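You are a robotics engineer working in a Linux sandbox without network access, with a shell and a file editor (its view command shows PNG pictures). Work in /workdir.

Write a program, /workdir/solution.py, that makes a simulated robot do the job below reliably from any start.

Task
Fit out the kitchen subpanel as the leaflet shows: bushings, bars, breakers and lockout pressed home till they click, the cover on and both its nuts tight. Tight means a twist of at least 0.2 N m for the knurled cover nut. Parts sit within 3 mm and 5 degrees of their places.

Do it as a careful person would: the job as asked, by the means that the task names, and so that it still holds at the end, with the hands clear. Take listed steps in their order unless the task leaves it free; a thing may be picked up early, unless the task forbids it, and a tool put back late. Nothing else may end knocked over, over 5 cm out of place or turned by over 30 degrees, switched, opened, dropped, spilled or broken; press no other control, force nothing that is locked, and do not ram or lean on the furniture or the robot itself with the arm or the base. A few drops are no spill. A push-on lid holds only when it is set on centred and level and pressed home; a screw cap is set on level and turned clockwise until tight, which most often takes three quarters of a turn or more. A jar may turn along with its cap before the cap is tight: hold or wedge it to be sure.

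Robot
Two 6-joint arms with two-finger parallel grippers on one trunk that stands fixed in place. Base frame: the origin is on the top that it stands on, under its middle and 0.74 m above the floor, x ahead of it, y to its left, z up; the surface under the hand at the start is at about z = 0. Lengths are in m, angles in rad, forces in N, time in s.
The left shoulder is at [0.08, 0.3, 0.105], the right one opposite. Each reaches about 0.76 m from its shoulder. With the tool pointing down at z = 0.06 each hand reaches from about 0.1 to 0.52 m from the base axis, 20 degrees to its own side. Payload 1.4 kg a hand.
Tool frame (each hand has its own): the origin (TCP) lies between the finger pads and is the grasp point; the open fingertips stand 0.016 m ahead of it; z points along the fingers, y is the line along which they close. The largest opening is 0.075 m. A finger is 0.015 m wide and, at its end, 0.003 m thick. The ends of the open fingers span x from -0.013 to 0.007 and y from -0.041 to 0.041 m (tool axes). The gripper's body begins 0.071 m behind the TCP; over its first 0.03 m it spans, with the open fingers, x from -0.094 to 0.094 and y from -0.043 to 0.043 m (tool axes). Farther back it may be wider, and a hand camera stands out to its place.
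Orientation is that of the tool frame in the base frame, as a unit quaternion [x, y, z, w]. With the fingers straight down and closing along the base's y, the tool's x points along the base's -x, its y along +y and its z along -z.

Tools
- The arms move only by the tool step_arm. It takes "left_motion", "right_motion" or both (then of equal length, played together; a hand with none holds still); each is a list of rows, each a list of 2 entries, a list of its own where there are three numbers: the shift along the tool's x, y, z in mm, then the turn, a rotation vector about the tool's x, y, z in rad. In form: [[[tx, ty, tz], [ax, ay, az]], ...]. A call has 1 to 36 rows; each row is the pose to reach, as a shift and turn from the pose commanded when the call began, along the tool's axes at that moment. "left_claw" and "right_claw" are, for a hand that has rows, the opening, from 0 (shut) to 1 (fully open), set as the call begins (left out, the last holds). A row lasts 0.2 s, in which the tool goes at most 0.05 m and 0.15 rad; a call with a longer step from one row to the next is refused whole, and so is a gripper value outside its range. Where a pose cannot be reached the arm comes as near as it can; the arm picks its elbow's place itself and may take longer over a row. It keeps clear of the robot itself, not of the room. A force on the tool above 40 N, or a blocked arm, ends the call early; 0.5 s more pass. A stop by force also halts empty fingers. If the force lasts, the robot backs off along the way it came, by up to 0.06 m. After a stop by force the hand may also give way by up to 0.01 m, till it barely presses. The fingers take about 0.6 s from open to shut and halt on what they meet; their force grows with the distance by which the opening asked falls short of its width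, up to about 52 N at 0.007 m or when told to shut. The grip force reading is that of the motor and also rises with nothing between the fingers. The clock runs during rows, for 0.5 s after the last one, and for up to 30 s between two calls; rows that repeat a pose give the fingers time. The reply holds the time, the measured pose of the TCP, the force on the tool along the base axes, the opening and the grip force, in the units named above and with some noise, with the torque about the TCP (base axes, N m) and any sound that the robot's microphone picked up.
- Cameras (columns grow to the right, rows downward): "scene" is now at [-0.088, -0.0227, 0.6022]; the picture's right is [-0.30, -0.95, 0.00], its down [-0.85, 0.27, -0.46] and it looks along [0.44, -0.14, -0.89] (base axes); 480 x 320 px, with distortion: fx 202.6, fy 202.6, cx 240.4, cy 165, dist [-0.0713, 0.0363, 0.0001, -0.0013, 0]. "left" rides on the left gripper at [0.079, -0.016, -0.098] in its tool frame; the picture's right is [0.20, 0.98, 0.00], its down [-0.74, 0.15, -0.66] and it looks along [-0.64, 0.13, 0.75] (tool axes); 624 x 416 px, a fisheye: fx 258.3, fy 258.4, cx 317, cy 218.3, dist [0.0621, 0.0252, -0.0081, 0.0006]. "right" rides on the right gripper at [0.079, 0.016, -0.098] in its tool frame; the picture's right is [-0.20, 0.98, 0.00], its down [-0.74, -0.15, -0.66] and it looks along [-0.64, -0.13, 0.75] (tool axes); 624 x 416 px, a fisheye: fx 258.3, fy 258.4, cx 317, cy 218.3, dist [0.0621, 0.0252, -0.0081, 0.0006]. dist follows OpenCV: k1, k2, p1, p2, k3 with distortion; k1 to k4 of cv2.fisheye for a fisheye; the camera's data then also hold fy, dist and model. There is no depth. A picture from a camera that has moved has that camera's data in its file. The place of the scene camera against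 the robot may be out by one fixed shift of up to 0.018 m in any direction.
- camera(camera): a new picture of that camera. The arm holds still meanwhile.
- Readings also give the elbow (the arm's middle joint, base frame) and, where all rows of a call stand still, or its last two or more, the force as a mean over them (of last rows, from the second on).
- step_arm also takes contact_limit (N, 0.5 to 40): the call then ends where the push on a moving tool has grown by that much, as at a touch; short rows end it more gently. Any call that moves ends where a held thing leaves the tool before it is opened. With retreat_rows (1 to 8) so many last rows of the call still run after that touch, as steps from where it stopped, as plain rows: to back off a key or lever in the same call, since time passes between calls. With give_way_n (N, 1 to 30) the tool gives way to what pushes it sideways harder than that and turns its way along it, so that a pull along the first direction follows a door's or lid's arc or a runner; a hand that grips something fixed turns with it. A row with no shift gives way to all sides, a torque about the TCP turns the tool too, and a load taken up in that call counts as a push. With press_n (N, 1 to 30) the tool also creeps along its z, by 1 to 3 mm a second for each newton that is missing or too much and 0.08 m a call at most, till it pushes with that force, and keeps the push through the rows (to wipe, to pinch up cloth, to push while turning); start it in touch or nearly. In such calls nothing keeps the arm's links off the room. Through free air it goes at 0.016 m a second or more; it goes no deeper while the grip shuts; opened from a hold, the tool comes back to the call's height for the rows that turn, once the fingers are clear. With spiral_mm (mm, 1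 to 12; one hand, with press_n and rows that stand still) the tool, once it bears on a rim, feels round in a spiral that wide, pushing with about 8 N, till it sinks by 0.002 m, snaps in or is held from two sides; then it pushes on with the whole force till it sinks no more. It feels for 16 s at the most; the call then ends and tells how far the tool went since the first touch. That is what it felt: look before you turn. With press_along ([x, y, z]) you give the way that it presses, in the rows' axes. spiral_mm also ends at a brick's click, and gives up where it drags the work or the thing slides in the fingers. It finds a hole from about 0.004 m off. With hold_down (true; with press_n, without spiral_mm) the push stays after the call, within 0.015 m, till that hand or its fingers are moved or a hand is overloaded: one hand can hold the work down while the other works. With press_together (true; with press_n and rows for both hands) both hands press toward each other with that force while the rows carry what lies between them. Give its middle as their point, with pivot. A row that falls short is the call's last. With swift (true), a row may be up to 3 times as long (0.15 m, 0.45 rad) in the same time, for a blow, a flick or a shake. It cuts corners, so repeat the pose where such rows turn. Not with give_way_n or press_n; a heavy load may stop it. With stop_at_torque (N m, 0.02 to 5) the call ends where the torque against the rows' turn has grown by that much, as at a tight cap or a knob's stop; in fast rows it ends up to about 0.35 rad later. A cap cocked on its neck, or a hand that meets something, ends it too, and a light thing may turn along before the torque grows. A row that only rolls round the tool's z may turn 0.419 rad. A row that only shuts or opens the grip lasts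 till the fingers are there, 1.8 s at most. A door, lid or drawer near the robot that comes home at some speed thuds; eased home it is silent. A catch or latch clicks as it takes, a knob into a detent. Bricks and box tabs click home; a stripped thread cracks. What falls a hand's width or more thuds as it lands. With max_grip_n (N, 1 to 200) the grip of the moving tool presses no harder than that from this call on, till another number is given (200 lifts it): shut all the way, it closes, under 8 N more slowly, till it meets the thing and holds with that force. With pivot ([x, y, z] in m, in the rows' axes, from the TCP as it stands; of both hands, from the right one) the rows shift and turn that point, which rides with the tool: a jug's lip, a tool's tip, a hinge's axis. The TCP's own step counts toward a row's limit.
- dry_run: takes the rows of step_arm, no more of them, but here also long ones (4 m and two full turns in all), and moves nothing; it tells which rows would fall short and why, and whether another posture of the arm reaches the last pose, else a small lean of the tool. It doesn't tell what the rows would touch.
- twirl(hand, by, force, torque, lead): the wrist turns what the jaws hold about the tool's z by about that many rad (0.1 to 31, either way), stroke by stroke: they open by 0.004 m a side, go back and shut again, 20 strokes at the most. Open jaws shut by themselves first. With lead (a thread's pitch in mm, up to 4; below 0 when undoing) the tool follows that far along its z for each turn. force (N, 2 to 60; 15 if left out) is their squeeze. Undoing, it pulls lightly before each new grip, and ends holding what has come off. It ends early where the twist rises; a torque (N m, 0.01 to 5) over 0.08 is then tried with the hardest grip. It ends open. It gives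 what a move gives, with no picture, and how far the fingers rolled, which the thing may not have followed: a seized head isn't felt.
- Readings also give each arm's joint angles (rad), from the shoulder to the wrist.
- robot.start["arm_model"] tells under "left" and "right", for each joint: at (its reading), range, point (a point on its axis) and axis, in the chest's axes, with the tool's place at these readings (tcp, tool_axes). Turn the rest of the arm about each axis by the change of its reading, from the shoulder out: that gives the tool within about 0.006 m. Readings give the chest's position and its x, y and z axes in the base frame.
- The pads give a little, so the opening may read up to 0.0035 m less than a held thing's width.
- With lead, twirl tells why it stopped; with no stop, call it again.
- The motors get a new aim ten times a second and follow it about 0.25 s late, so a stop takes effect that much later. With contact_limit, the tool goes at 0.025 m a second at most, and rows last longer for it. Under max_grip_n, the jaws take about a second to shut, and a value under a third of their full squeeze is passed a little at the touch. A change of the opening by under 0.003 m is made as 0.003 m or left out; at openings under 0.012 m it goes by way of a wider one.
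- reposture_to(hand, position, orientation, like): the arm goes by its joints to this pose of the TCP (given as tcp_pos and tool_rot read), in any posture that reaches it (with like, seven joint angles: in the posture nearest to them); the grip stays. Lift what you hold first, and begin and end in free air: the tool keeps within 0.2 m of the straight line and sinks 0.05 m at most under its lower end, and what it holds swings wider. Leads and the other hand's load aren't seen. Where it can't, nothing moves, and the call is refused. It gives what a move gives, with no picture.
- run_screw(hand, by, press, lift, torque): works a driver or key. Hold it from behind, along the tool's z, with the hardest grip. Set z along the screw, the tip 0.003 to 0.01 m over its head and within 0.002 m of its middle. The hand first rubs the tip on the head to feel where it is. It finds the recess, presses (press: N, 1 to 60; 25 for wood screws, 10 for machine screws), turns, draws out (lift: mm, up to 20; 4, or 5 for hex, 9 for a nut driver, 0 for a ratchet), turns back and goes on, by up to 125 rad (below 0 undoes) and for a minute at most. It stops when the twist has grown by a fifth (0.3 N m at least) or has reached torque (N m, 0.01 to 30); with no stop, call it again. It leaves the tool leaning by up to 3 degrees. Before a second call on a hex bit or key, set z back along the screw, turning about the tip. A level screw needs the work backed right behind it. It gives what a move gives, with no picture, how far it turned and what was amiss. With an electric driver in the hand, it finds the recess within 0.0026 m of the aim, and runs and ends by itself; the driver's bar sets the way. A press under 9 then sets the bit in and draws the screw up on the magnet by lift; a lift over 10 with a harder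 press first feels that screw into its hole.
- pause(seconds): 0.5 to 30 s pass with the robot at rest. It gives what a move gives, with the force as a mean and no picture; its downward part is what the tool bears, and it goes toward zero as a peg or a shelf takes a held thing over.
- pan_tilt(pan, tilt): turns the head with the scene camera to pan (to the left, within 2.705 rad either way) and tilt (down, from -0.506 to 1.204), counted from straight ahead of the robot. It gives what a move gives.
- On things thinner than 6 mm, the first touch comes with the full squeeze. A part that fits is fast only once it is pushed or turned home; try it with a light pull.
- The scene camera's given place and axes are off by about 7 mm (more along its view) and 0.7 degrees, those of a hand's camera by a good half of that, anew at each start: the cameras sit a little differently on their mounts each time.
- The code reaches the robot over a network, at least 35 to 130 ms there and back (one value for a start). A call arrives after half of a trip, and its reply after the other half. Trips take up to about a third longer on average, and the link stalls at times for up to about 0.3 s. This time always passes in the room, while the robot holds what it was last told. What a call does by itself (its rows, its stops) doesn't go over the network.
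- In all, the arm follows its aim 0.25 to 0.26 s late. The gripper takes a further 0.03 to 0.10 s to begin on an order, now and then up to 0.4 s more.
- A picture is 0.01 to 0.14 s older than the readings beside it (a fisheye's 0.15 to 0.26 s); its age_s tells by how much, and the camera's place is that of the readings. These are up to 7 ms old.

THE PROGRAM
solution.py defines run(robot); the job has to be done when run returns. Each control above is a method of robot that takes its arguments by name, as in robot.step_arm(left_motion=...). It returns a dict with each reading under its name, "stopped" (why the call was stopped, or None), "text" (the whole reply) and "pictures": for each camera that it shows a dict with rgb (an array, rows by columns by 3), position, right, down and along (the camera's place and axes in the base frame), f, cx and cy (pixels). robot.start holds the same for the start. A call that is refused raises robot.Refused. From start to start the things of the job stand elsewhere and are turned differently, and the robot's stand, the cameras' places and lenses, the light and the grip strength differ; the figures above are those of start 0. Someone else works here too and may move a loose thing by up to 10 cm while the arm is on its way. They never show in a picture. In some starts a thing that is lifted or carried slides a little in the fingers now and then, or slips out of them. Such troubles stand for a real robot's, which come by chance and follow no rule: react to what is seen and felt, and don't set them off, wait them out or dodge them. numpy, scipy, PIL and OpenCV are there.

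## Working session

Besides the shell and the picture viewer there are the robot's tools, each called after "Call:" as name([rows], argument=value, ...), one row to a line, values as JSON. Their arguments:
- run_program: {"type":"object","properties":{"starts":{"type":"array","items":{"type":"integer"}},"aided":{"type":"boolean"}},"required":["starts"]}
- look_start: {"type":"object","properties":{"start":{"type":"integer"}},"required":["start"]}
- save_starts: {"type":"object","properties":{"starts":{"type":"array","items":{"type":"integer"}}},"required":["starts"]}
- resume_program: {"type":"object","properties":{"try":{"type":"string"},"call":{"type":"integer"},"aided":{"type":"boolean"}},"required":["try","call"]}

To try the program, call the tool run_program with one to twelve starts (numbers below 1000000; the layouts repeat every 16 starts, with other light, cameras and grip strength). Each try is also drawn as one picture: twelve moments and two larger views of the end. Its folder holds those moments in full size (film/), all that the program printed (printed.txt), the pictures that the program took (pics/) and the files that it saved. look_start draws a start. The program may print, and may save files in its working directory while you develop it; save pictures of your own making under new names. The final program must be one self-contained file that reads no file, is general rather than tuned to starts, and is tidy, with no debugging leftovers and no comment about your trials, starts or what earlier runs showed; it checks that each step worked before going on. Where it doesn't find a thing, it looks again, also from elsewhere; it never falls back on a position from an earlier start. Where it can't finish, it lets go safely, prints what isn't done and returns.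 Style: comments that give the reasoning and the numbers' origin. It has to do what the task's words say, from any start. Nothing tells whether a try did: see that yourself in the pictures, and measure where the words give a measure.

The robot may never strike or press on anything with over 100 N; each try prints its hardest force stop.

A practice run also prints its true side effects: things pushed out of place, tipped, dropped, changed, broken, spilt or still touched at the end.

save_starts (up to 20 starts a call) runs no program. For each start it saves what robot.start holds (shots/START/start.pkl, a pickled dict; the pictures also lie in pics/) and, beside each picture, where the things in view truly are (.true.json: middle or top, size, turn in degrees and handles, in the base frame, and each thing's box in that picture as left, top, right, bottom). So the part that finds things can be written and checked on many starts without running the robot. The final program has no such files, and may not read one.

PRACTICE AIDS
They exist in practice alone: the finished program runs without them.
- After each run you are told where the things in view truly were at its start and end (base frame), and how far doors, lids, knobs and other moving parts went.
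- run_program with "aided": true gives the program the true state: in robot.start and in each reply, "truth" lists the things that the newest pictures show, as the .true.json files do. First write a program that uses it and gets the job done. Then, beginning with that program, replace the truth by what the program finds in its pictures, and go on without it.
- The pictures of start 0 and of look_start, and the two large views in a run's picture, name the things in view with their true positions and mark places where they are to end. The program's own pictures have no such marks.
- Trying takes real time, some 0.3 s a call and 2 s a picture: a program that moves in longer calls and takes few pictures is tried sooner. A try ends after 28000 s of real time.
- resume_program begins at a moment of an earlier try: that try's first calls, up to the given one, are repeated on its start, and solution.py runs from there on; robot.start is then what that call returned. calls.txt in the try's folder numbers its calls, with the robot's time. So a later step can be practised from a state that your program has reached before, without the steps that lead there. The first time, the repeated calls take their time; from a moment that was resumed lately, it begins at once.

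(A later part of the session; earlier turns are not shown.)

```bash
cd /workdir && cat src/j_job.py | sed -n 1,360p
```

```text
# ----------------------------------------------------------------------------
# Taking and setting down.
# ----------------------------------------------------------------------------

PADS = pose(UP * 12 * MM)  # where the pads bear on a part, in tool axes
GRIPPED = np.r_[np.array([1.5, 0.7, 0.7]) * MM, np.array([0.5, 0.5, 0.7]) * DEG]  # sigmas of a part's pose as it is gripped
SLIP = np.r_[np.array([0.9, 0.4, 3.5]) * MM, np.array([0.7, 3.5, 0.7]) * DEG]     # and of a slide, about PADS
CARRY = CRUISE - 15 * MM   # a part's foot at this height is above the breakers that stand about
# To rake a part in, the hand lies on its side, which keeps the camera off the bench.  Each way to hold it has a
# cost, the hand's yaw and the lean's direction against the way back, the lean (rad), and the opening that lifts
# the hand's body clear while the lower finger does the work.  A finger that is askew lets a round part roll off.
RAKES = sorted((abs(askew) + abs(veer) / 2, side * np.pi / 2 + askew, veer, lean, opening)
               for side in (1, -1) for askew in (0, 0.2, -0.2, 0.4, -0.4) for veer in (0, 0.25, -0.25, 0.5, -0.5)
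               for lean, opening in ((0, 0), (0.3, 0), (0.6, 0), (0.7, 0), (0.8, 0), (0.9, 0.025), (1.0, 0.05), (1.1, FULL_OPENING)))
# The hand's pose with a fingertip just behind the part, that fingertip in tool axes, the opening and the way to go.
Rake = namedtuple("Rake", "T tip opening way cost")


def holds(arm, grip):
    return -4.5 < arm.opening / MM - grip.width < 4.0  # the pads give by up to 3.5 mm


def tips_height(T, opening):
    return apply(T, np.vstack(finger_points(opening)))[:, 2].min()


class Handler(Explorer):
    def look_aside(self, part):
        """Looks at a part in a tight spot from wherever it shows best, and keeps its pose against the box."""
        world, others = self.world, self.world.things(part)
        stations = [(arm, q) for arm in self.arms for yaw in np.arange(0, 360, 20) * DEG
                    if (q := vantage(arm, part.middle, yaw, 0.2, self.obstacles(arm))) is not None]
        if not stations:
            return
        arm, q = max(stations, key=lambda s: (1 + 0.3 * (s[0] is self.out))
                     * len(s[0].view_of(self.robot.start["pictures"][s[0].side], s[1]).outline(part, others)[0]))
        self.go(arm, q, FULL_OPENING)
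        view = arm.look()
        world.update(view)
        box = world.see_box(arm, view) if part.seen_in is view else None
        if box is not None:
            T, sight = inv(box) @ part.T, (part.middle - view.place[:3, 3]) @ box[:3, :3]
            part.by_box = T if world.in_box(part) else shifted(T, -sight * part.at(T).foot / sight[2])  # both stand on the bench
            part.T = settled(part.kind, world.box.T @ part.by_box)
            dev_print("  aside", T[:3, 3], part.by_box[:3, 3])  #DEV

    def locate(self, arm, part):
        """Looks, and tells whether the part's pose is now known in this view: by itself, or by way of the box."""
        view, before = arm.look(), part.T
        self.world.update(view)
        if part not in self.world.loose:
            raise Trouble(f"the {part.kind} isn't where it was")
        if part.seen_in is not view:
            box = None if part.by_box is None else self.world.see_box(arm, view)
            if box is None:
                dev_print("  UNSEEN", part.kind)  #DEV
                return False
            part.T = settled(part.kind, self.world.box.T @ part.by_box)
            arm.calibration.values[10:13] += (self.world.box.T @ part.by_box - box @ part.by_box)[:3, 3]  # the box stands fast
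        if not MARKS[part.kind].period and part.T[2, 2] * before[2, 2] > 0.999:  # a round part's turn means nothing
            part.T = pose(part.T[:3, 3], before[:3, :3])
        return True

    def hover(self, arm, part, then):
        """Chooses a grasp and looks from high above it and again from close by, since the part may
        have been moved.  Returns the grasp, and how far above it the hand is."""
        grasp, unseen = None, 0
        for _ in range(8):
            before = part.T
            if grasp is None:
                grasp, height = best_grasp(arm, part, self.obstacles(arm, part), then), None
                if grasp is None:
                    raise Trouble(f"the {part.kind} can't be gripped where it is")
            grip, T = grasp.grip, part.T @ grasp.reach
            opening, high = opening_for(grip, grip.play), max(CRUISE - part.foot - grip.low * MM, (grip.top - grip.low + 14) * MM)
            low = high if high < 55 * MM else (grip.top - grip.low + 14) * MM
            if height is None:
                try:
                    self.go(arm, above(arm, T, high), max(opening, WIDE))
                except Trouble:
                    part.shunned.append(T)
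                    raise
                height = high
            else:
                arm.free_move(climb(arm, T, height, low))
                height = low
            if not self.locate(arm, part):
                part.shunned.append(T)
                grasp, unseen = None, unseen + 1
                if unseen == 2:
                    self.look_aside(part)
                continue
            shift = twist_to(before, part.T)
            dev_print("  pick", arm.side, part.kind, round(height / MM), (shift * TW).round(1), "z", round(part.foot / MM, 1), "cost", round(grasp.cost, 2), "lean", round(np.arccos(-grasp.hold[2, 2]), 2), round(norm(twist_to(grasp.hold, grasp.reach)[3:]), 2), "play", grip.play, grip.x)  #DEV
            if norm(shift[:3]) > 15 * MM or norm(shift[3:]) > 10 * DEG \
                    or awkwardness(arm, part.T @ grasp.reach, opening, self.obstacles(arm, part), margin=0.3) == np.inf:
                grasp = None
            elif height == low:
                return grasp, height
        self.world.loose = [other for other in self.world.loose if other is not part]
        raise Trouble(f"the {part.kind} can't be made out")

    def feel_bench(self, arm, part, T, opening):
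        """One picture tells a small part's distance only to some mm.  A light touch on the bench
        beside it tells its height, and with that where along the line of sight it is."""
        drop = tips_height(T, opening) - part.foot
        if abs(part.foot) > 12 * MM or awkwardness(arm, raised(T, -drop), opening, self.obstacles(arm, part), margin=0.3) == np.inf:
            return
        arm.line(raised(T, 10 * MM - drop), pace=0.3, rest=0)
        arm.touch(4, 19 * MM)
        rise = tips_height(arm.T, opening) - part.foot
        dev_print("  bench", round(rise / MM, 1), arm.force)  #DEV
        if abs(rise) > 8.5 * MM:
            self.back_off(arm, opening)
            raise Trouble(f"the fingers don't get down beside the {part.kind}")
        sight = unit(part.middle - part.seen_in.place[:3, 3])  # the shallower it is, the less the height tells
        part.T = shifted(part.T, np.r_[sight[:2] * rise * sight[2] / max(sight[2] ** 2, 0.5), rise])

    def grip_part(self, arm, part, grasp, height):
        """From that height above the grasp, goes down and shuts the fingers.  Returns the pose aimed at."""
        grip, T = grasp.grip, part.T @ grasp.reach
        opening, start = opening_for(grip, grip.play), (grip.top - grip.low + 5) * MM
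        part.unsure = True  # if this fails, the fingers may have knocked it over
        arm.free_move(climb(arm, T, height, start), opening, rest=0)
        arm.settle(arm.calibration.tool(above(arm, T, start)), TIPS, 1.0 * MM)
        if grip.low < 16 and part.kind != "cover" and not (grip.yaws and part.tipped):
            self.feel_bench(arm, part, T, opening)
        T = raised(part.T @ grasp.reach, 6 * MM * grip.rests)
        arm.line(T, pace=0.3, rest=0)
        if arm.force[2] > 12:  # friction alone reads under 5 N here; shutting now would flick the part away
            self.back_off(arm, opening)
            raise Trouble(f"a finger has come down on something by the {part.kind}")
        arm.settle(T, TIPS, 0.8 * MM)
        if grip.rests:
            arm.touch(4, 12 * MM)
        dev_print("  at grasp", (arm.T[:3, 3] - (part.T @ grasp.reach)[:3, 3]).round(4) * 1000, arm.force)  #DEV
        arm.grip(0.0, max_grip_n=200)
        dev_print("  gripped", round(arm.opening / MM, 1), grip.width, (arm.T[:3, 3] - (part.T @ grasp.reach)[:3, 3]).round(4) * 1000, arm.force)  #DEV
        if not holds(arm, grip):
            self.back_off(arm, opening)
            raise Trouble(f"the fingers missed the {part.kind}")
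        return T

    def pick(self, arm, part, then):
        """Grips a part and lifts it.  `then` tells for each grasp the cost of what is to follow."""
        dev_tag("pick")  #DEV
        self.last_seen = part.middle
        try:
            grasp, height = self.hover(arm, part, then)
            T = self.grip_part(arm, part, grasp, height)
        except Trouble:
            part.shunned.append(arm.T)
            raise
        self.world.loose.remove(part)
        # The pads centre the part between them; along them it stays where the hand came to stand.
        hold = grasp.hold if grasp.grip.rests else moved(grasp.hold, twist_to(T, arm.T) * (1, 0, 1, 0, 1, 0))
        arm.held, arm.grasp, self.last_seen = Thing(part.kind, inv(hold)), grasp, part.middle
        shown = self.note_hold(arm)
        self.draw_out(arm)
        arm.free_move(climb(arm, arm.T, 0, max(CARRY - part.foot, 20 * MM), arm.held.T[:3, 3]), rest=0)
        if not shown:
            self.note_hold(arm)

    def draw_out(self, arm):
        """The box stands on feet, and a corner of the cover may lie under it.  Then the cover is slid out before it's lifted."""
        part, things = arm.held.at(arm.T @ arm.held.T), self.obstacles(arm)
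        body = np.pad(apply(raised(part.T, -part.foot), part.shape.points), ((0, 0), (0, 1)))

        def gap(shifts):
            return min(clearance(body + np.r_[shift, 0], things) for shift in shifts)

        def overhead(way):
            return gap(way + UP * h for h in (0.012, 0.03, 0.06))

        if part.kind != "cover" or overhead(0 * UP) > 5 * MM:
            return
        needed = min(4 * MM, gap([0 * UP]) - MM)
        for length, yaw in itertools.product(np.arange(0.01, 0.13, 0.01), np.arange(0, 360, 15) * DEG):
            way = length * rot(UP * yaw)[:, 0]
            if overhead(way) > 10 * MM and gap(np.linspace(0 * way, way, 12)) > needed \
                    and awkwardness(arm, shifted(arm.T, way), arm.opening, things, 20 * MM) < np.inf:
                dev_print("  draw out", way)  #DEV
                return arm.line(shifted(arm.T, way + UP * 2 * MM), pace=0.15)

    def note_hold(self, arm):
        """Keeps how the part looks in the fingers, best while it still stands where it was seen.
        Returns whether most of it showed."""
        view, pads, part = arm.look(), arm.T @ PADS, arm.held.at(arm.T @ arm.held.T)
        fits = [view.fit(part.at(shifted(part.T, arm.T[:3, 0] * along)), self.world.things(), spread_for(arm.held.T, GRIPPED), (4, 3, 2, 2))
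                for along in (0, 4 * MM, -4 * MM)]  # shutting may have pushed it along the pads
        fit = max(fits, key=lambda fit: fit.share + 0.1 * (fit is fits[0]))
        dev_print("    hold", round(fit.share, 2), fit.count, (twist_to(pads, fit.T @ inv(part.T) @ pads) * TW).round(1))  #DEV
        if fit.share > 0.6 and fit.count >= 25:
            part.T = fit.T
        P, *looks = view.edges_on(part, self.world.things())
        arm.held.T, arm.as_gripped = inv(arm.T) @ part.T, (inv(pads) @ part.T, [apply(inv(pads) @ part.T, P)] + looks)
        return fit.count >= 0.6 * len(view.outline(part, [])[0])

    def see_held(self, arm, view):
        """Measures how far the part has slid along the pads or turned between them since it was gripped.
        Returns whether it could be made out."""
        if not holds(arm, arm.grasp.grip):
            raise Trouble(f"the {arm.held.kind} has slipped out")
        (first, edges), pads = arm.as_gripped, arm.T @ PADS

        def outline(T):
            shown = view.shows(apply(T, edges[0]))
            return [column[shown] for column in edges]

        fit = view.adjust(arm.T @ arm.held.T @ inv(first), SLIP, outline, (2, 2))
        wide = max((view.adjust(moved(pads, np.array(guess) * SLIP), SLIP, outline, (10, 6, 4, 2, 2))
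                    for guess in ((0, 0, 0, 0, 0, 0), (0, 0, 2, 0, 0, 0), (0, 0, 0, 0, 2, 0), (0, 0, 0, 0, -2, 0))), key=lambda f: f.share)
        dev_print("    held", fit.count, *(f"{f.share:.2f} {(twist_to(pads, f.T) * TW)[[0, 2, 4]].round(1)}" for f in (fit, wide)), round(arm.opening / MM, 1))  #DEV
        # By chance 0.2 of the edges find a match where they were, and 0.35 somewhere near.
        fit = wide if wide.share > max(fit.share + 0.05, 0.4) else fit
        if fit.share < 0.3:
            return False
        # Under a pixel is the measure's own scatter.
        motion = np.linalg.norm(view.pixel(apply(fit.T, edges[0])) - view.pixel(apply(pads, edges[0])), axis=1).mean()
        arm.held.T = inv(arm.T) @ (fit.T if motion > 1.0 else pads) @ first
        if motion > 1.0: dev_print("    SLID", round(motion, 1), (twist_to(pads, fit.T) * TW)[[0, 2, 4]].round(1))  #DEV
        return True

    def back_off(self, arm, opening):
        """Lets go and rises straight up."""
        arm.held = None
        arm.grip(opening)
        arm.free_move(climb(arm, arm.T, 0, max(25 * MM, CRUISE + 5 * MM - apply(arm.T, TIPS)[2])))

    def free_spots(self, outline, near):
        """Poses on the bench, nearest to a point first, with a finger's room all round these points."""
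        things = self.world.things()
        sides = [np.linspace(a, b, 2 + int((b - a) / 0.016)) for a, b in zip(outline.min(0)[:2], outline.max(0)[:2])]
        skirt = np.pad(grid(*sides), ((0, 0), (0, 2)), constant_values=0.012)
        spots = CELLS[on_bench(CELLS[:, :2] + 0.06) & on_bench(CELLS[:, :2] - 0.06)]
        feet = np.array([arm.chain.base for arm in self.arms] + [SHAPES["mast"].middle * (1, 1, 0)] + self.blocked)  # a hand needs room by these
        spots = [spot for spot in spots if spot[0] > 0.13 and np.linalg.norm(feet - spot, axis=1).min() > 0.18]
        for (x, y, _), yaw in itertools.product(sorted(spots, key=lambda spot: norm(spot[:2] - near[:2])), sorted(range(-150, 181, 30), key=abs)):
            if clearance(placed(T := flat(x, y, yaw * DEG), skirt), things) > 0.016:
                yield T

    def plan_setting_down(self, arm, then):
        """The held part's poses as it is let go and after that: as nearly upright as can be, and easy for the right hand."""
        kind, grasp, hold, best = arm.held.kind, arm.grasp, inv(arm.held.T), (np.inf, None, None)
        between = (self.world.box.T[:3, 3] + arm.chain.base) / 2
        options = RELEASES[kind][:1] if grasp.grip.yaws else itertools.chain(
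            *(releases_for(arm, kind, T, grasp.grip) for T in (hold, grasp.hold)))
        for release in itertools.islice(options, 6):
            outline, tried = np.vstack([apply(T, arm.held.shape.points) for T in (release.T, release.rest)]), 0
            for T in self.free_spots(outline, between):
                hand, there = T @ release.T @ hold, Thing(kind, T @ release.rest)
                folded = max(0, -1.8 - arm.solve(hand)[2])  # with the elbow bent much more, the wrist meets the arm's base
                cost = folded + awkwardness(arm, hand, opening_for(grasp.grip, 6), self.obstacles(arm), 15 * MM) if folded < 0.4 else np.inf
                if cost < best[0] and above(arm, hand, CARRY, arm.held.middle) is not None \
                        and (again := best_grasp(self.right, there, self.obstacles(self.right), ferrying if there.tipped else then, best[0] - cost)):
                    best = (cost + again.cost, T @ release.T, there.T)
                tried += best[0] < np.inf
                if best[0] < 0.45 + 1.8 * there.tipped or tried > 900:
                    break
            if best[0] < np.inf:
                dev_print("  set down at", best[1][:3, 3], "up", best[1][2, :3].round(2), round(best[0], 2), arm.solve(best[1] @ hold).round(2))  #DEV
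                return best[1:]
        raise Trouble(f"there is no room to set the {kind} down")

    def set_down(self, arm, then):
        dev_tag("set down")  #DEV
        kind, grip, foot = arm.held.kind, arm.grasp.grip, arm.held.middle
        place, rest = self.plan_setting_down(arm, then)
        self.go(arm, above(arm, place @ inv(arm.held.T), CARRY, foot))
        view = arm.look()
        self.see_held(arm, view)  # however it hangs in the fingers, it is best off on the bench
        self.world.update(view, [arm.held.at(arm.T @ arm.held.T)])
        T = place @ inv(arm.held.T)
        if clearance(placed(T, arm.hand(held=arm.held)), self.world.loose) < 3 * MM or not clears_bench(arm.hand(), raised(T, 8 * MM)):
            raise Trouble(f"something is in the {kind}'s way")
        arm.free_move(climb(arm, T, CARRY, 12 * MM, foot))
        arm.touch(4, 24 * MM)
        dev_print("  down", (twist_to(place, arm.T @ arm.held.T) * TW).round(1), arm.force)  #DEV
        arm.look()  #DEV
        if twist_to(place, arm.T @ arm.held.T)[2] > 8 * MM:  # the bench's height is known to half of that
            self.blocked.append(place[:3, 3])
            raise Trouble(f"the {kind} has come down on something")
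        part = Thing(kind, shifted(rest, (arm.T @ arm.held.T - place)[:3, 3]))
        part.facing, part.unsure = 1.0, self.world.upset
        self.world.loose.append(part)
        if abs(T[2, 1]) > 0.4:  # a bar that leans on the lower finger sinks with it, and then slides off it
            arm.held = None
            for opening in np.linspace(arm.opening, FULL_OPENING, 5)[1:]:
                arm.grip(opening, 0.4)
                arm.look()  #DEV
            arm.line(shifted(arm.T, -np.sign(T[2, 1]) * unit(T[:3, 1] * (1, 1, 0)) * 25 * MM), pace=0.15)
            arm.look()  #DEV
        self.back_off(arm, max(arm.opening, opening_for(grip, 6)))
        return part

    def plan_rake(self, arm, part):
        """The handiest way to draw a part to where it can be gripped, or None."""
        others, best = self.obstacles(arm, part), Rake(*[None] * 4, np.inf)
        body = np.c_[apply(part.T, part.shape.points), np.zeros(len(part.shape.points))]
        needed = min(5 * MM, clearance(body, others) - 0.3 * MM)

        @functools.lru_cache(None)
        def gripping(*way):
            grasps = (best_grasp(hand, part.at(shifted(part.T, way)), self.obstacles(hand, part), ferrying) for hand in self.arms)
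            return next((grasp.cost - ferrying(grasp) for grasp in grasps if grasp), np.inf)

        for yaw in np.arange(0, 360, 15) * DEG:
            back = rot(UP * yaw)[:, 0]
            ways = [-length * back for length in (0.035, 0.06, 0.09)
                    if min(clearance(body - np.r_[length * f * back, 0], others) for f in (0.1, 0.25, 0.5, 0.75, 1)) >= needed]
            behind = part.middle + back * (((body[:, :3] - part.middle) @ back).max() + 5 * MM)
            behind[2] = body[:, 2].max() - 4 * MM
            for cost, turn, veer, lean, opening in RAKES * bool(ways):
                if cost > best.cost:
                    break
                R = hand_down(yaw + turn, lean * rot(UP * (yaw + veer))[:2, 0])
                tip = np.array([1 * MM, -np.sign(R[2, 1]) * (opening / 2 + FINGER[0, 4]), TIP])
                T = pose(behind - R @ tip, R)
                cost, worst = cost + shunning(part, T), awkwardness(arm, T, opening, others, 10 * MM)
                for way in ways:
                    if cost + worst < best.cost:
                        worst = max(worst, *(awkwardness(arm, shifted(T, way * f), opening, others, 10 * MM) for f in (0.6, 1)))
                    if cost + worst < best.cost and (total := cost + worst + gripping(*way)) < best.cost \
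                            and above(arm, T, CARRY, tip) is not None:
                        best = Rake(T, tip, opening, way, total)
        return best if best.cost < np.inf else None

    def rake(self, arm, part, plan):
        """Draws a low part that no grip gets at to where one does, under a fingertip that bears lightly on its far edge."""
        dev_tag("rake")  #DEV
        self.last_seen, (T, tip, opening, way, _) = part.middle, plan
        dev_print("  rake", arm.side, part.T[:3, 3], arm.solve(T).round(2), tip, opening, way, plan.cost)  #DEV
        part.shunned.append(T)  # till it has worked
        for height in (CARRY, 25 * MM):
            self.go(arm, above(arm, T, height, tip), opening)
            before = part.middle
            self.locate(arm, part)
            T = shifted(T, part.middle - before)
            if awkwardness(arm, T, opening, self.obstacles(arm, part), margin=0.3) == np.inf or norm(part.middle - before) > 15 * MM:
                return
        arm.line(raised(T, 9 * MM), opening)
        arm.settle(raised(T, 9 * MM), tip)
        arm.touch(4, 18 * MM)
        dev_print("  rake on", ((apply(arm.T, tip) - apply(T, tip)) * 1000).round(1), arm.force)  #DEV
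        arm.look()  #DEV
        start = arm.calibration.tool(arm.chain.solve(arm.aim) - arm.bias)
        arm.press(3, arm.rows_to(shifted(start, way), 0.12))
        dev_print("  raked", ((apply(arm.T, tip) - apply(T, tip)) * 1000).round(1), arm.force)  #DEV
        arm.look()  #DEV
        part.T, part.by_box, part.shunned = shifted(part.T, way), None, []
        self.back_off(arm, opening)
        self.world.update(arm.look())


# ----------------------------------------------------------------------------
# Doing the job.
# ----------------------------------------------------------------------------
```

```bash
cd /workdir && cat src/j_job.py | sed -n 360,700p
```

```text
ATTEMPTS = 8
MISHAPS = (Trouble, ValueError, IndexError, cv2.error)  # a fit on a useless picture may also fail in the numbers
STROKE = 225 * DEG  # as far as the wrist rolls, and five of the eight flats as which a nut's knurl grips
# Where to try a part that stands on a rim: first along the way that the camera faces, of which it is least sure.
PECKS = np.array([(1, 0), (-1, 0), (0, 1), (0, -1), (2, 0), (-2, 0), (1, 1), (-1, -1), (1, -1), (-1, 1), (0, 0)]) * (2.2, 1.8) * MM
THREAD = 6 * MM     # a nut that is set on its stud stands this far above the cover; a turn takes it down 1 mm


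class Job(Handler):
    def cost_of_fitting(self, step):
        """For the right hand: a function from a grasp to the cost of fitting the part with it."""
        known, places = {}, same_places(step.kind, self.world.box.T @ step.seat)

        def cost(grasp):
            hold = grasp.hold if MARKS[step.kind].period else flat(0, 0, -facing(grasp.hold)) @ grasp.hold
            key = (grasp.grip, tuple(hold.round(4).ravel()))
            if key not in known:  # a pinch is only for turning a part over, and a nut is turned about the tool's z
                known[key] = np.inf if not grasp.grip.yaws or step.kind == "nut" and hold[2, 2] > -0.999 else best_place(
                    self.right, step.kind, hold, grasp.grip, places, self.obstacles(self.right), step.stops[-1])[0]
            # A bar's tipping is watched while it is pressed, and that hardly shows beside fingers that lean far.
            return known[key] + 3 * max(0, math.acos(min(1, -hold[2, 2])) - 0.35) * (step.kind in BARS)
        return cost

    def fetch(self, step):
        """Gets a part for this step into the right hand, by way of a nearer spot if need be."""
        world, then = self.world, self.cost_of_fitting(step)
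        ways = [(self.right, then), (self.right, ferrying), (self.left, ferrying)]
        looked = False
        for _ in range(6):
            if not world.of_kind(step.kind):
                self.seek(step.kind)
            # One that has come to lie in the box would be in the way of the others.
            parts = [part for part in world.of_kind(step.kind) if world.in_box(part)] or world.of_kind(step.kind)
            if not parts:
                raise Trouble(f"no {step.kind} is to be seen")
            plans = [(grasp.cost, part, arm, after) for part in parts for arm, after in ways
                     if (grasp := best_grasp(arm, part, self.obstacles(arm, part), after))]
            if plans:
                _, part, arm, after = min(plans, key=lambda plan: plan[0])
                self.pick(arm, part, after)
                if after is then:
                    return
                part = self.set_down(arm, then)
                if not part.tipped:
                    return self.pick(self.right, part, then)
                continue
            self.last_seen = parts[0].middle
            if not looked:  # a few mm may make the difference
                for part in parts:
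                    self.look_aside(part)
                looked = True
                continue
            rakes = [(arm, part, plan) for part in parts for arm in self.arms
                     if part.kind in LOW_PARTS and (plan := self.plan_rake(arm, part))]
            if not rakes:
                break
            self.rake(*min(rakes, key=lambda rake: rake[2].cost))
        world.loose = [part for part in world.loose if part.kind != step.kind]  # they may have been seen wrongly
        raise Trouble(f"no {step.kind} is within reach")

    def see_bar_end(self, seat):
        """Against the bench, the steps at a bar's end may have been taken for one another.  Over the black rail they can't be."""
        arm = self.right
        over = pose(apply(self.world.box.T, (20 * MM, 0, RAIL_FLOOR * MM)), seat[:3, :3])
        if (goal := above(arm, over @ inv(arm.held.T), 30 * MM, arm.held.T[:3, 3])) is None:
            return
        self.go(arm, goal)
        self.see_held(arm, view := arm.look())
        if abs(along := view.bar_shift(arm.held.at(arm.T @ arm.held.T))) > 1.2 * MM:  # less is this measure's own scatter
            shift = pose((0, along, 0))
            arm.held.T, arm.as_gripped = arm.held.T @ shift, (arm.as_gripped[0] @ shift, arm.as_gripped[1])

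    def align(self, step):
        """Brings the held part to just above its seat.  One picture shows both it and the box, so
        what is left of the calibration's error drops out.  Returns where the seat seems to be."""
        arm, world = self.right, self.world
        dev_tag("align")  #DEV
        places = same_places(step.kind, world.box.T @ step.seat)
        cost, seat = best_place(arm, step.kind, inv(arm.held.T), arm.grasp.grip, places, self.obstacles(arm), step.stops[-1], 0.3)
        if cost == np.inf:
            raise Trouble(f"the {step.kind} can't be fitted as it is held")
        if step.kind in BARS:
            self.see_bar_end(seat)
        in_box, height = inv(world.box.T) @ seat, step.stops[0]
        self.go(arm, above(arm, seat @ inv(arm.held.T), height, arm.held.T[:3, 3]))
        for stop in step.stops:
            if stop != height:
                arm.free_move(climb(arm, seat @ inv(arm.held.T), height, stop, arm.held.T[:3, 3], 0.3))
                height = stop
            for _ in range(3):
                view = arm.look()
                if not self.see_held(arm, view):
                    raise Trouble(f"the {step.kind} isn't seen in the fingers")
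                box = world.see_box(arm, view, [arm.held.at(arm.T @ arm.held.T)])
                if box is None:
                    raise Trouble("the box isn't seen")
                seat, foot = box @ in_box, arm.held.T[:3, 3]
                off = twist_to(raised(seat, stop), arm.T @ arm.held.T)
                dev_print("  align", step.kind, round(stop / MM), (off * TW).round(1))  #DEV
                goal = above(arm, seat @ inv(arm.held.T), stop, foot)
                if goal is None:
                    raise Trouble(f"the {step.kind}'s seat is out of reach as it is held")
                arm.settle(arm.calibration.tool(goal), foot, 0.5 * MM)
                if norm(off[:2]) < (2.5 if stop == step.stops[-1] else 5) * MM:
                    break
        return seat

    def hop(self, step, place):
        """Lifts the part off a rim and brings it over another place: the wrist is too soft to slide it there."""
        arm, stop = self.right, step.stops[-1]
        height = twist_to(place, arm.T @ arm.held.T)[2]
        if height > stop - 0.5 * MM:
            raise Trouble(f"the {step.kind} meets something too soon")
        arm.look()  #DEV
        T = raised(place @ inv(arm.held.T), max(stop, height + 3.5 * MM))
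        arm.line(raised(arm.T, max(stop - height, 3.5 * MM)), rest=0)
        arm.line(T, rest=0)
        arm.settle(T, arm.held.T[:3, 3], 0.5 * MM)

    def lower_into(self, step, seat):
        """Lowers the part till it bears on something, and if that is a rim, tries a little to the side.  Returns where
        the seat is found to be.  Every rim is 7.5 mm or more above the seat, or 5 mm above the start of a nut's thread."""
        arm, place = self.right, seat
        dev_tag("press")  #DEV
        for peck in PECKS @ flat(0, 0, facing(arm.T))[:3, :2].T:
            arm.touch(5, step.stops[-1] + 4 * MM, -seat[:3, 2])
            if step.kind == "main":  # held by its sides, it tips between the pads if one end is on the rail's lip
                self.see_held(arm, arm.look())
            off = twist_to(seat, arm.T @ arm.held.T)
            dev_print("  lowered", "(0, 0)" if place is seat else tuple((twist_to(seat, place)[:2] / MM).round(1).tolist()), (off * TW).round(1), arm.force)  #DEV
            if arm.snapped or off[2] < (THREAD + 2.5 * MM if step.kind == "nut" else 5 * MM) and norm(off[3:5]) < 2.2 * DEG:
                return place
            self.hop(step, place := shifted(seat, peck))
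        raise Trouble(f"the {step.kind} doesn't go in")

    def press_bar_in(self, step, seat):
        """A holder takes its bar from only 1 mm off, and the bar's height tells too little, so it is held till its catch is heard.
        With one end on the rim it tips between the pads.  Then it is tried toward its low end, half as far after going past."""
        arm, place, stride = self.right, seat, 0.0
        dev_tag("press")  #DEV

        def bear(force, most=0.0):
            arm.touch(force, most, -seat[:3, 2])
            if not arm.snapped:
                self.see_held(arm, arm.look())
            dev_print("  lowered", "(0, 0)" if place is seat else tuple((twist_to(seat, place)[:2] / MM).round(1).tolist()), (twist_to(seat, arm.T @ arm.held.T) * TW).round(1), arm.force)  #DEV
            return twist_to(seat, arm.T @ arm.held.T)

        for peck in PECKS @ flat(0, 0, facing(arm.T))[:3, :2].T:
            off = bear(10, step.stops[-1] + 4 * MM)
            if not arm.snapped and abs(off[3]) < 2.2 * DEG and off[2] < 8 * MM:  # as high as the rim
                self.press_till_it_snaps(seat)
                off = bear(3)
            if arm.snapped:
                return
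            if abs(off[3]) > 1.2 * DEG:
                stride = -np.sign(off[3]) * max(abs(stride or 1.8 * MM) / (1 + (stride * off[3] > 0)), 0.7 * MM)
            self.hop(step, place := place @ pose((0, stride, 0)) if abs(off[3]) > 1.2 * DEG else shifted(seat, peck))
        raise Trouble(f"the {step.kind} doesn't go in")

    def press_till_it_snaps(self, seat):
        """Pushes ever harder.  The controller's push ends at 30 N and a catch may need 45 N, so the
        last of it comes from aiming deeper, which the robot's own force stop bounds."""
        arm, down = self.right, -seat[:3, 2]
        for force in (14, 21, 30):
            if not arm.snapped:
                arm.press(force, arm.still(1.4), down)
                dev_print("  press", force, ((arm.T[:3, 3] - seat[:3, 3]) * 1000).round(1), arm.force, round(arm.opening / MM, 1))  #DEV
        for _ in range(3):
            if arm.snapped or arm.nudge(2 * MM * down):
                break
            dev_print("  nudge", ((arm.T[:3, 3] - seat[:3, 3]) * 1000).round(1), arm.force)  #DEV

    def press_from_above(self, step, seat):
        """With the fingertips on its top the part is free to find its own way down."""
        arm, grip = self.right, PRESSES[step.kind]
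        dev_tag("press top")  #DEV
        options = [(lean + awkwardness(arm, T, opening_for(grip, 0), self.obstacles(arm), 12 * MM), T) for yaw in grip.yaws
                   for lean in (0, 0.15, 0.3) for T in [seat @ grasp_of(grip, yaw * DEG, lean, 0).hold]]
        cost, T = min(options, key=lambda option: option[0])
        if cost == np.inf:
            raise Trouble(f"the fingers don't get at the {step.kind}'s top")
        self.go(arm, above(arm, T, 25 * MM), opening_for(grip, 0))
        arm.free_move(climb(arm, T, 25 * MM, 9 * MM, pace=0.3), rest=0)
        arm.settle(raised(T, 9 * MM), TIPS)
        arm.touch(5, 12 * MM)
        dev_print("  on top", (arm.T[:3, 3] - T[:3, 3]).round(4) * 1000, arm.force)  #DEV
        self.press_till_it_snaps(seat)
        arm.touch(3)
        self.back_off(arm, arm.opening)

    def tighten(self, seat):
        """Turns the nut clockwise, stroke by stroke, till it twice running resists with 0.33 N m: well over
        the 0.2 N m asked.  Under a 40 N grip the fingers would ride over the knurl at 0.7 N m."""
        arm = self.right
        dev_tag("tighten")  #DEV
        foot, opening = arm.held.T[:3, 3], opening_for(arm.grasp.grip, 7)
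        first = arm.T
        axis = flat(*apply(first, foot)[:2])
        middle = facing(first) - arm.q[5]  # the way the hand faces in the middle of its roll
        # After the first stroke the fingertips stay 5.5 mm above the cover, and the nut sinks between them.
        later = seat[2, 3] + 5.5 * MM - tips_height(first, opening)

        def at(turn, rise):
            return raised(axis @ flat(0, 0, middle + turn - facing(first)) @ inv(axis) @ first, rise)

        def rows(a, b, rises, step):
            n = 2 + int(abs(b - a) / step)
            return [arm.solve(at(*pair)) for pair in np.linspace((a, rises[0]), (b, rises[1]), n)[1:]] + [arm.solve(at(b, rises[1]))]

        arm.bias, rises, stops = np.zeros(6), (-1 * MM, -2 * MM), 0
        for _ in range(18):  # the thread's six turns take ten strokes
            began = wrap(facing(arm.T) - middle)
            stopped = arm.play(rows(began, -STROKE / 2, rises, 0.06 if stops else 0.135), stop_at_torque=0.33)
            ended = wrap(facing(arm.T) - middle)
            dev_print("  stroke", round(began, 2), round(ended, 2), (apply(inv(seat) @ arm.T, foot) * 1000).round(1), arm.force, arm.reply["right_torque"], round(arm.opening / MM, 1))  #DEV
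            if stopped and "torque" not in stopped:
                break
            stops = stops + 1 if stopped else 0
            if stops > 1 and began - ended < 0.7:
                return True
            if not stopped or ended < 0.8 - STROKE / 2:
                rises = (later + 0.6 * MM, later - 0.6 * MM)
                arm.grip(opening, 0.6)
                arm.play(rows(ended, STROKE / 2, (rises[1], rises[0]), 0.35), swift=True)
                arm.settle(at(STROKE / 2, rises[0]), foot, 1.5 * MM)
                arm.grip(0.0, 1.0, max_grip_n=40)
                if not holds(arm, arm.grasp.grip):
                    break
        return False

    def see_seated(self, step):
        """The part as it is seen at its seat, or None; and where the seat seems to be."""
        dev_tag("check")  #DEV
        arm, world = self.right, self.world
        seat = world.box.T @ step.seat
        for turn in (None, 0, 60, -60):
            if turn is not None:
                goal = vantage(arm, seat[:3, 3], yaw_of(seat) + turn * DEG, 0.2, self.obstacles(arm) + [Thing(step.kind, seat)])
                if goal is None:
                    continue
                self.go(arm, goal)
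            view = arm.look()
            box = world.see_box(arm, view, [Thing(step.kind, world.box.T @ step.seat)])
            if box is not None:
                seat = box @ step.seat
                fit = view.fit(Thing(step.kind, seat), [world.box.at(box)], spread_of(3, 4, 2, 3), (8, 5, 3, 2))
                dev_print("  check", round(fit.share, 2), fit.count, (twist_to(seat, fit.T) * TW).round(1))  #DEV
                if fit.share > 0.5 and fit.count >= FEW:
                    return Thing(step.kind, fit.T), seat
        return None, seat

    def fit_part(self, step):
        arm, world = self.right, self.world
        if not arm.held:
            self.fetch(step)
        arm.snapped, seat = False, self.align(step)
        dev_checkpoint("aligned")  #DEV
        if step.kind in BARS:
            self.press_bar_in(step, seat)
        elif step.kind == "nut":
            fast = self.tighten(self.lower_into(step, seat))
        else:
            seat = self.lower_into(step, seat)
            if step.kind in PRESSES:
                self.press_till_it_snaps(seat)
            arm.touch(3, down=-seat[:3, 2])
        self.back_off(arm, opening_for(arm.grasp.grip, RELEASE))
        part, seat = self.see_seated(step)
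        if step.kind in PRESSES and part and not arm.snapped:
            self.press_from_above(step, seat)
            part, seat = self.see_seated(step)
        off = twist_to(seat, part.T) if part else np.full(6, np.inf)
        in_place = norm(off[:2]) < 3.5 * MM and off[2] < 6 * MM and norm(off[3:5]) < 5 * DEG
        if not (arm.snapped if step.kind in PRESSES else in_place and (step.kind != "nut" or fast)):
            if part:
                part.unsure = True
                world.loose.append(part)
            self.last_seen = seat[:3, 3]
            raise Trouble(f"the {step.kind} isn't home")
        dev_print("  DONE", step.kind, "in place", int(in_place))  #DEV
        world.add_to_box(step)
        arm.calibration.refit(world.box.T)

    def recover(self, step, keep):
        """After a trouble: gets the hand up, and empty unless it may keep the part for another try."""
        arm, self.world.upset = self.out, True
        dev_tag("recover")  #DEV
        arm.look()  #DEV
        if arm.held and holds(arm, arm.grasp.grip):
            part = arm.held.at(arm.T @ arm.held.T)
            arm.free_move(climb(arm, arm.T, 0, max(10 * MM, CARRY - part.foot), arm.held.middle))
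            if not keep or arm is not self.right or not arm.grasp.grip.yaws:
                self.set_down(arm, self.cost_of_fitting(step))
            return
        slipped = arm.held
        self.back_off(arm, max(arm.opening, 20 * MM) + 4 * MM)
        self.world.update(arm.look())
        if slipped:  # till it is found it may be in the way of anything
            self.last_seen = arm.T[:3, 3]
            self.seek(slipped.kind)

    def do(self, step):
        """After a trouble the same hold gets a second try; then the part is set down and taken anew."""
        for attempt in range(ATTEMPTS):
            try:
                if attempt:
                    dev_checkpoint("trouble")  #DEV
                    self.recover(step, keep=attempt % 2 == 1)
                return self.fit_part(step)
            except MISHAPS as trouble:
                dev_trouble(trouble)  #DEV
                why = trouble
        raise Trouble(why)

    def finish(self, step):
        """Sets down what is still held, and takes the hands clear."""
        for _ in range(3):
            try:
                if step:
                    self.recover(step, keep=False)
                return self.go(self.out, self.parked(self.out))
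            except MISHAPS as trouble:
                dev_trouble(trouble)  #DEV
                print(f"The {self.out.side} arm didn't get clear: {trouble}.")


def run(robot):
    job, step = Job(robot), None
    try:
        job.get_ready()
        for step in STEPS:
            job.do(step)
        step = None
        print("All parts are in, the cover is on, both nuts are tight and the lockout is on.")
    except MISHAPS as trouble:
        left = STEPS[len(job.world.fitted):]
        print(f"Stopped, as {trouble}.  Not fitted: {', '.join(step.kind for step in left)}.")
    if job.out:
        job.finish(step)
```

```bash
cd /workdir && cat src/h_world.py src/i_job.py
```

```text
# ----------------------------------------------------------------------------
# What is known about the bench.
# ----------------------------------------------------------------------------

NEAR = 0.42  # beyond this distance from a hand's camera a part is too few pixels to trust


def upright(T):
    return flat(T[0, 3], T[1, 3], yaw_of(T), T[2, 3])


class World:
    def __init__(self, arms):
        self.robot_parts = [Thing("mast", np.eye(4))] + [Thing("pedestal", pose(arm.chain.base)) for arm in arms]
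        self.box = self.leaflet = None
        self.fitted, self.loose = [], []  # the steps done, and the parts that stand about
        self.upset = False                # something has gone wrong, so parts may have fallen

    def fixed(self):
        return [thing for thing in (self.box, self.leaflet) if thing] + self.robot_parts

    def things(self, but=None):
        return self.fixed() + [part for part in self.loose if part is not but]

    def of_kind(self, kind):
        return [part for part in self.loose if part.kind == kind]

    def in_box(self, part):
        return (np.abs(apply(inv(self.box.T), part.middle)[:2]) < (0.09, 0.125)).all()

    def add_to_box(self, done):
        """From now on the part counts as a piece of the box."""
        self.fitted.append(done)
        solids = [s._replace(lo=s.lo + step.seat[:3, 3], hi=s.hi + step.seat[:3, 3])
                  for step in self.fitted for s in SHAPES[step.kind].solids]
        self.box = Thing("box", self.box.T, Shape(box_solids() + solids, 4 * MM))

    def missing(self, held=()):
        """The kinds of which fewer are known than the job still needs."""
        kinds = [step.kind for step in STEPS if not any(step is done for done in self.fitted)]
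        # The gaudy kinds first: once known, they can't be taken for pale or dark ones.
        order = ("yellow", "blue", "bushing", "lockout", "ground", "cover", "white", "main", "neutral", "nut")
        return [kind for kind in order if len(self.of_kind(kind)) + held.count(kind) < kinds.count(kind)]

    def first_sight_of_box(self, view, turns):
        """The best fit of the box in a view whose camera may be centimetres and degrees off."""
        finder, best = Finder(view), Fit(None, None, 0.0, 0)
        guesses = [g for patch in finder.patches("box", [], 3) for g in finder.poses_at("box", patch, [], turns)]
        mark = pose(np.array(MARKS["box"].middle) * MM)
        for _, T in sorted(guesses, key=lambda guess: -guess[0])[:3]:
            if not view.lens.fisheye:
                fits = [view.fit(Thing("box", T), [], spread_of(15, 2, 0.7, 5), (4, 3, 2, 2))]
            else:
                starts = [T @ mark @ pose(R=rot(np.array(tilt) * DEG)) @ inv(mark)
                          for tilt in ((0, 0, 0), (4, 0, 0), (-4, 0, 0), (0, 4, 0), (0, -4, 0))]
                fits = (view.fit(Thing("box", S), [], spread_of(20, 15, 5, 5), (16, 16, 12, 8, 5, 3, 2, 2)) for S in starts)
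            for fit in fits:
                if fit.count > 150 and fit.share > best.share:
                    best = fit
                if best.share > 0.62:
                    return best
        return best if best.share > 0.5 else None

    def see_box(self, arm, view, held=()):
        """Where the box seems to be in this view, which also goes into the arm's calibration."""
        for reaches in ((8, 5, 3, 2, 2), (20, 14, 10, 6, 4, 2, 2)):
            fit = view.fit(self.box, self.things()[1:] + list(held), spread_of(6, 6, 1.5, 1.5), reaches)
            dev_print("    box", round(fit.share, 2), fit.count, (twist_to(self.box.T, fit.T) * TW).round(1))  #DEV
            if fit.share > 0.5 and fit.count > 80:
                arm.calibration.note_box(arm.q, view, fit)
                return fit.T
        return None

    @staticmethod
    def note(part, finder, others):
        finder.face(part, others)
        part.T, part.seen_in = settled(part.kind, part.T), finder.view

    def update(self, view, held=()):
        """Refits the loose parts in view, forgets those that are gone and seeks those not known."""
        finder, eye, held = Finder(view, self.upset), view.place[:3, 3], list(held)
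        if self.leaflet:
            fit = view.fit(self.leaflet, self.things()[:1] + self.loose, spread_of(8, 2, 0.3, 2), (8, 5, 3, 2))
            if fit.share > 0.5 and fit.count > 30 and norm(self.leaflet.middle - eye) < NEAR:
                self.leaflet.T = upright(fit.T)
        for part in sorted(self.loose, key=lambda part: norm(part.middle - eye)):
            distance, others = norm(part.middle - eye), self.things(part) + held
            if distance > NEAR or len(view.outline(part, others)[0]) < FEW + 4:
                continue
            surety, fit = finder.refind(part, others)
            dev_print("    see", part.kind, round(surety, 2), round(fit.share, 2), fit.count, round(distance, 2), (twist_to(part.T, fit.T) * TW).round(1)) if surety < 0.08 else 0  #DEV
            if surety > 0:
                part.T = fit.T
                self.note(part, finder, others)
            if surety < -0.12 and fit.share < 0.55 or part.kind in BARS and overlap(part, self.of_kind("cover")):
                self.loose.remove(part)  # the cover's white strip can pass for a bar
        for kind in self.missing([thing.kind for thing in held]):
            for part in finder.search(kind, self.things() + held, NEAR):
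                if kind in self.missing([thing.kind for thing in held]):
                    self.note(part, finder, self.things() + held)
                    part.unsure = self.upset
                    self.loose.append(part)
                    dev_print("    new", kind, part.T[:3, 3].round(3), round(yaw_of(part.T) / DEG), "up", part.T[2, :3].round(2), round(part.foot / MM, 1))  #DEV


# ----------------------------------------------------------------------------
# Getting to know the place.
# ----------------------------------------------------------------------------

# Views of the box that exercise every joint: the point looked at (mm, box axes), the way the
# camera faces (degrees), its distance (m), and the hand's lean outward and sideways.
CALIBRATION_VIEWS = dict(
    right=[(-10, 0, 0, 0.27, 0, 0), (-10, 0, 85, 0.25, 0, 0), (0, 0, 30, 0.26, 0.5, 0.25), (-30, -30, -45, 0.22, 0, 0)],
    left=[(0, 30, -60, 0.28, 0, 0), (0, 30, -110, 0.26, 0, 0), (0, 40, -10, 0.26, 0, 0), (-20, 20, -55, 0.3, 0.6, 0.2)])
PARKED_SWING = dict(right=-60 * DEG, left=40 * DEG)  # out of the other arm's way and of the scene camera's
CELLS = np.c_[grid(*(np.arange(a + 0.02, b, 0.02) for a, b in BENCH.T))]
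CELLS = np.c_[CELLS, np.full(len(CELLS), 0.01)]


class Explorer:
    def __init__(self, robot):
        self.robot = robot
        self.right, self.left = self.arms = Arm(robot, "right"), Arm(robot, "left")
        self.world = World(self.arms)
        self.out = None  # the arm that is at work; the other one is parked
        self.last_seen = np.zeros(3)  # where the part at work was last known to be
        self.blocked = []  # spots that looked free, but where a part came down on something

    def obstacles(self, arm, but=None):
        other = self.left if arm is self.right else self.right
        return self.world.things(but) + [Thing("parked arm", flat(*other.chain.base[:2], PARKED_SWING[other.side]))]

    def parked(self, arm):
        return tucked(arm, np.r_[PARKED_SWING[arm.side], np.zeros(5)])

    def go(self, arm, goal, opening=None, but=None):
        """Through the air to the joint angles `goal`."""
        if self.out not in (None, arm):
            self.go(self.out, self.parked(self.out))
        self.out = arm
        hand = arm.hand(max(arm.opening, opening or 0), arm.held)
        way = None if goal is None else route(arm, goal, self.obstacles(arm, but), hand)
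        if way is None:
            raise Trouble(f"no clear way for the {arm.side} arm")
        arm.follow(way, opening, 0.6 if arm.held else 1.0)

    def scene_view(self, pan, tilt):
        self.robot.pan_tilt(pan=pan, tilt=tilt)
        pic = self.robot.camera(camera="scene")["pictures"]["scene"]
        return View(pic, camera_place(pic))

    def find_box(self):
        """The box and the leaflet, roughly, from the head.  Returns the view that showed them."""
        pic = self.robot.start["pictures"]["scene"]
        others = (self.scene_view(pan, tilt) for tilt in (1.1, 0.85) for pan in (-0.5, 0.0, 0.5))
        for view in itertools.chain([View(pic, camera_place(pic))], others):
            fit = self.world.first_sight_of_box(view, np.arange(-42, 43, 6) * DEG)
            if fit:
                self.world.box = Thing("box", flat(*fit.T[:2, 3], yaw_of(fit.T)))
                self.world.leaflet = Thing("leaflet", Finder(view).leaflet(self.world.box)[1])
                return view
        raise Trouble("the box isn't to be seen")

    def calibrate(self, arm):
        world, calibration = self.world, arm.calibration
        view, fit = arm.find_fingers(arm.view_of(self.robot.start["pictures"][arm.side]))
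        dev_print(arm.side, "fingers", fit.share)  #DEV
        if fit.share > 0.6:
            calibration.note_fingers(view, fit)
            calibration.refit(world.box.T)
        views = CALIBRATION_VIEWS[arm.side]
        for k, (x, y, yaw, distance, lean, side) in enumerate(views * 2):
            if k >= len(views) and len(calibration.sightings) >= 3:
                return
            point, distance = apply(world.box.T, (x * MM, y * MM, 0.02)), distance + 0.02 * (k >= len(views))
            goal = vantage(arm, point, yaw_of(world.box.T) + yaw * DEG, distance, self.obstacles(arm), lean, side)
            if goal is None:
                continue
            self.go(arm, goal)
            view = arm.look()
            if not calibration.sightings or world.see_box(arm, view) is None:
                fit = world.first_sight_of_box(view, yaw_of(world.box.T) + np.arange(-12, 13, 3) * DEG)
                dev_print("    first sight", fit and (round(fit.share, 2), twist_to(world.box.T, fit.T) * TW))  #DEV
                if fit:
                    calibration.note_box(arm.q, view, fit)
            calibration.refit(world.box.T)
        if len(calibration.sightings) < 2:
            raise Trouble(f"the {arm.side} hand's camera doesn't find the box")

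    def get_ready(self):
        world = self.world
        scene = self.find_box()
        dev_tag("cal")  #DEV
        self.out = self.left
        # The arm tells better than the head where the box is, so all that the head saw moves along.
        self.right.calibration.spread[10:12] = 20 * MM
        self.calibrate(self.right)
        shift = self.right.calibration.drift() * (1, 1, 0)
        self.right.calibration.values[10:13] -= shift
        world.box.T, world.leaflet.T, scene.place = (shifted(T, -shift) for T in (world.box.T, world.leaflet.T, scene.place))
        self.calibrate(self.left)
        # The hands look first where the head sees something that is neither wood nor known.
        interest, shown = np.full(len(CELLS), 0.3), scene.shows(CELLS)
        uv = scene.pixel(CELLS[shown])
        wood = cv2.erode(Finder(scene).likeness("wood"), np.ones((5, 5)))[tuple(uv.round().astype(int).T[::-1])]
        interest[shown] = np.where(scene.trace(world.fixed(), uv).thing < 0, 1.03 - np.clip(2 * wood, 0, 1), 0.1)
        self.survey(interest, world.missing, 16)

    def stations(self, arm):
        """Places to look at the bench from, each with the cells that it shows well."""
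        pic = self.robot.start["pictures"][arm.side]
        for swing, radius, turn in itertools.product(np.arange(-80, 61, 14) * DEG, (0.17, 0.3, 0.43, 0.56), (0, -0.8, 0.8)):
            point = arm.chain.base + (radius * math.cos(swing), radius * math.sin(swing), 0.02)
            q = vantage(arm, point, swing + turn, 0.26, self.obstacles(arm)) if on_bench(point[:2]) else None
            if q is not None:
                view = arm.view_of(pic, q)
                shown = view.shows(CELLS) & (np.linalg.norm(CELLS - view.place[:3, 3], axis=1) < 0.34)
                shown[shown] = view.trace(self.world.fixed(), view.pixel(CELLS[shown])).thing < 0
                yield arm, q, shown

    def seek(self, kind):
        """Looks for a part that is lost, first round where it last was."""
        near = np.exp(-0.5 * (np.linalg.norm((CELLS - self.last_seen)[:, :2], axis=1) / 0.07) ** 2)
        self.survey(0.02 + near, lambda: kind in self.world.missing(), 12)

    def survey(self, interest, wanted, most):
        """Looks from wherever most of the interesting cells show, till nothing is wanted any more."""
        dev_tag("survey")  #DEV
        stations = [station for arm in self.arms if not arm.held for station in self.stations(arm)]
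        for _ in range(most):
            if not wanted() or not stations:
                return
            gains = [interest[shown].sum() / (1 + 0.3 * abs(q[0] - arm.q[0]) + 0.3 * abs(q[5]) + 1.5 * (arm is not self.out))
                     for arm, q, shown in stations]
            arm, q, shown = stations.pop(int(np.argmax(gains)))
            try:
                self.go(arm, q, FULL_OPENING)
            except Trouble:
                continue
            self.world.update(arm.look())
            interest[shown] *= 0.2
            dev_print("survey", arm.side, q.round(2), "missing", self.world.missing())  #DEV
```

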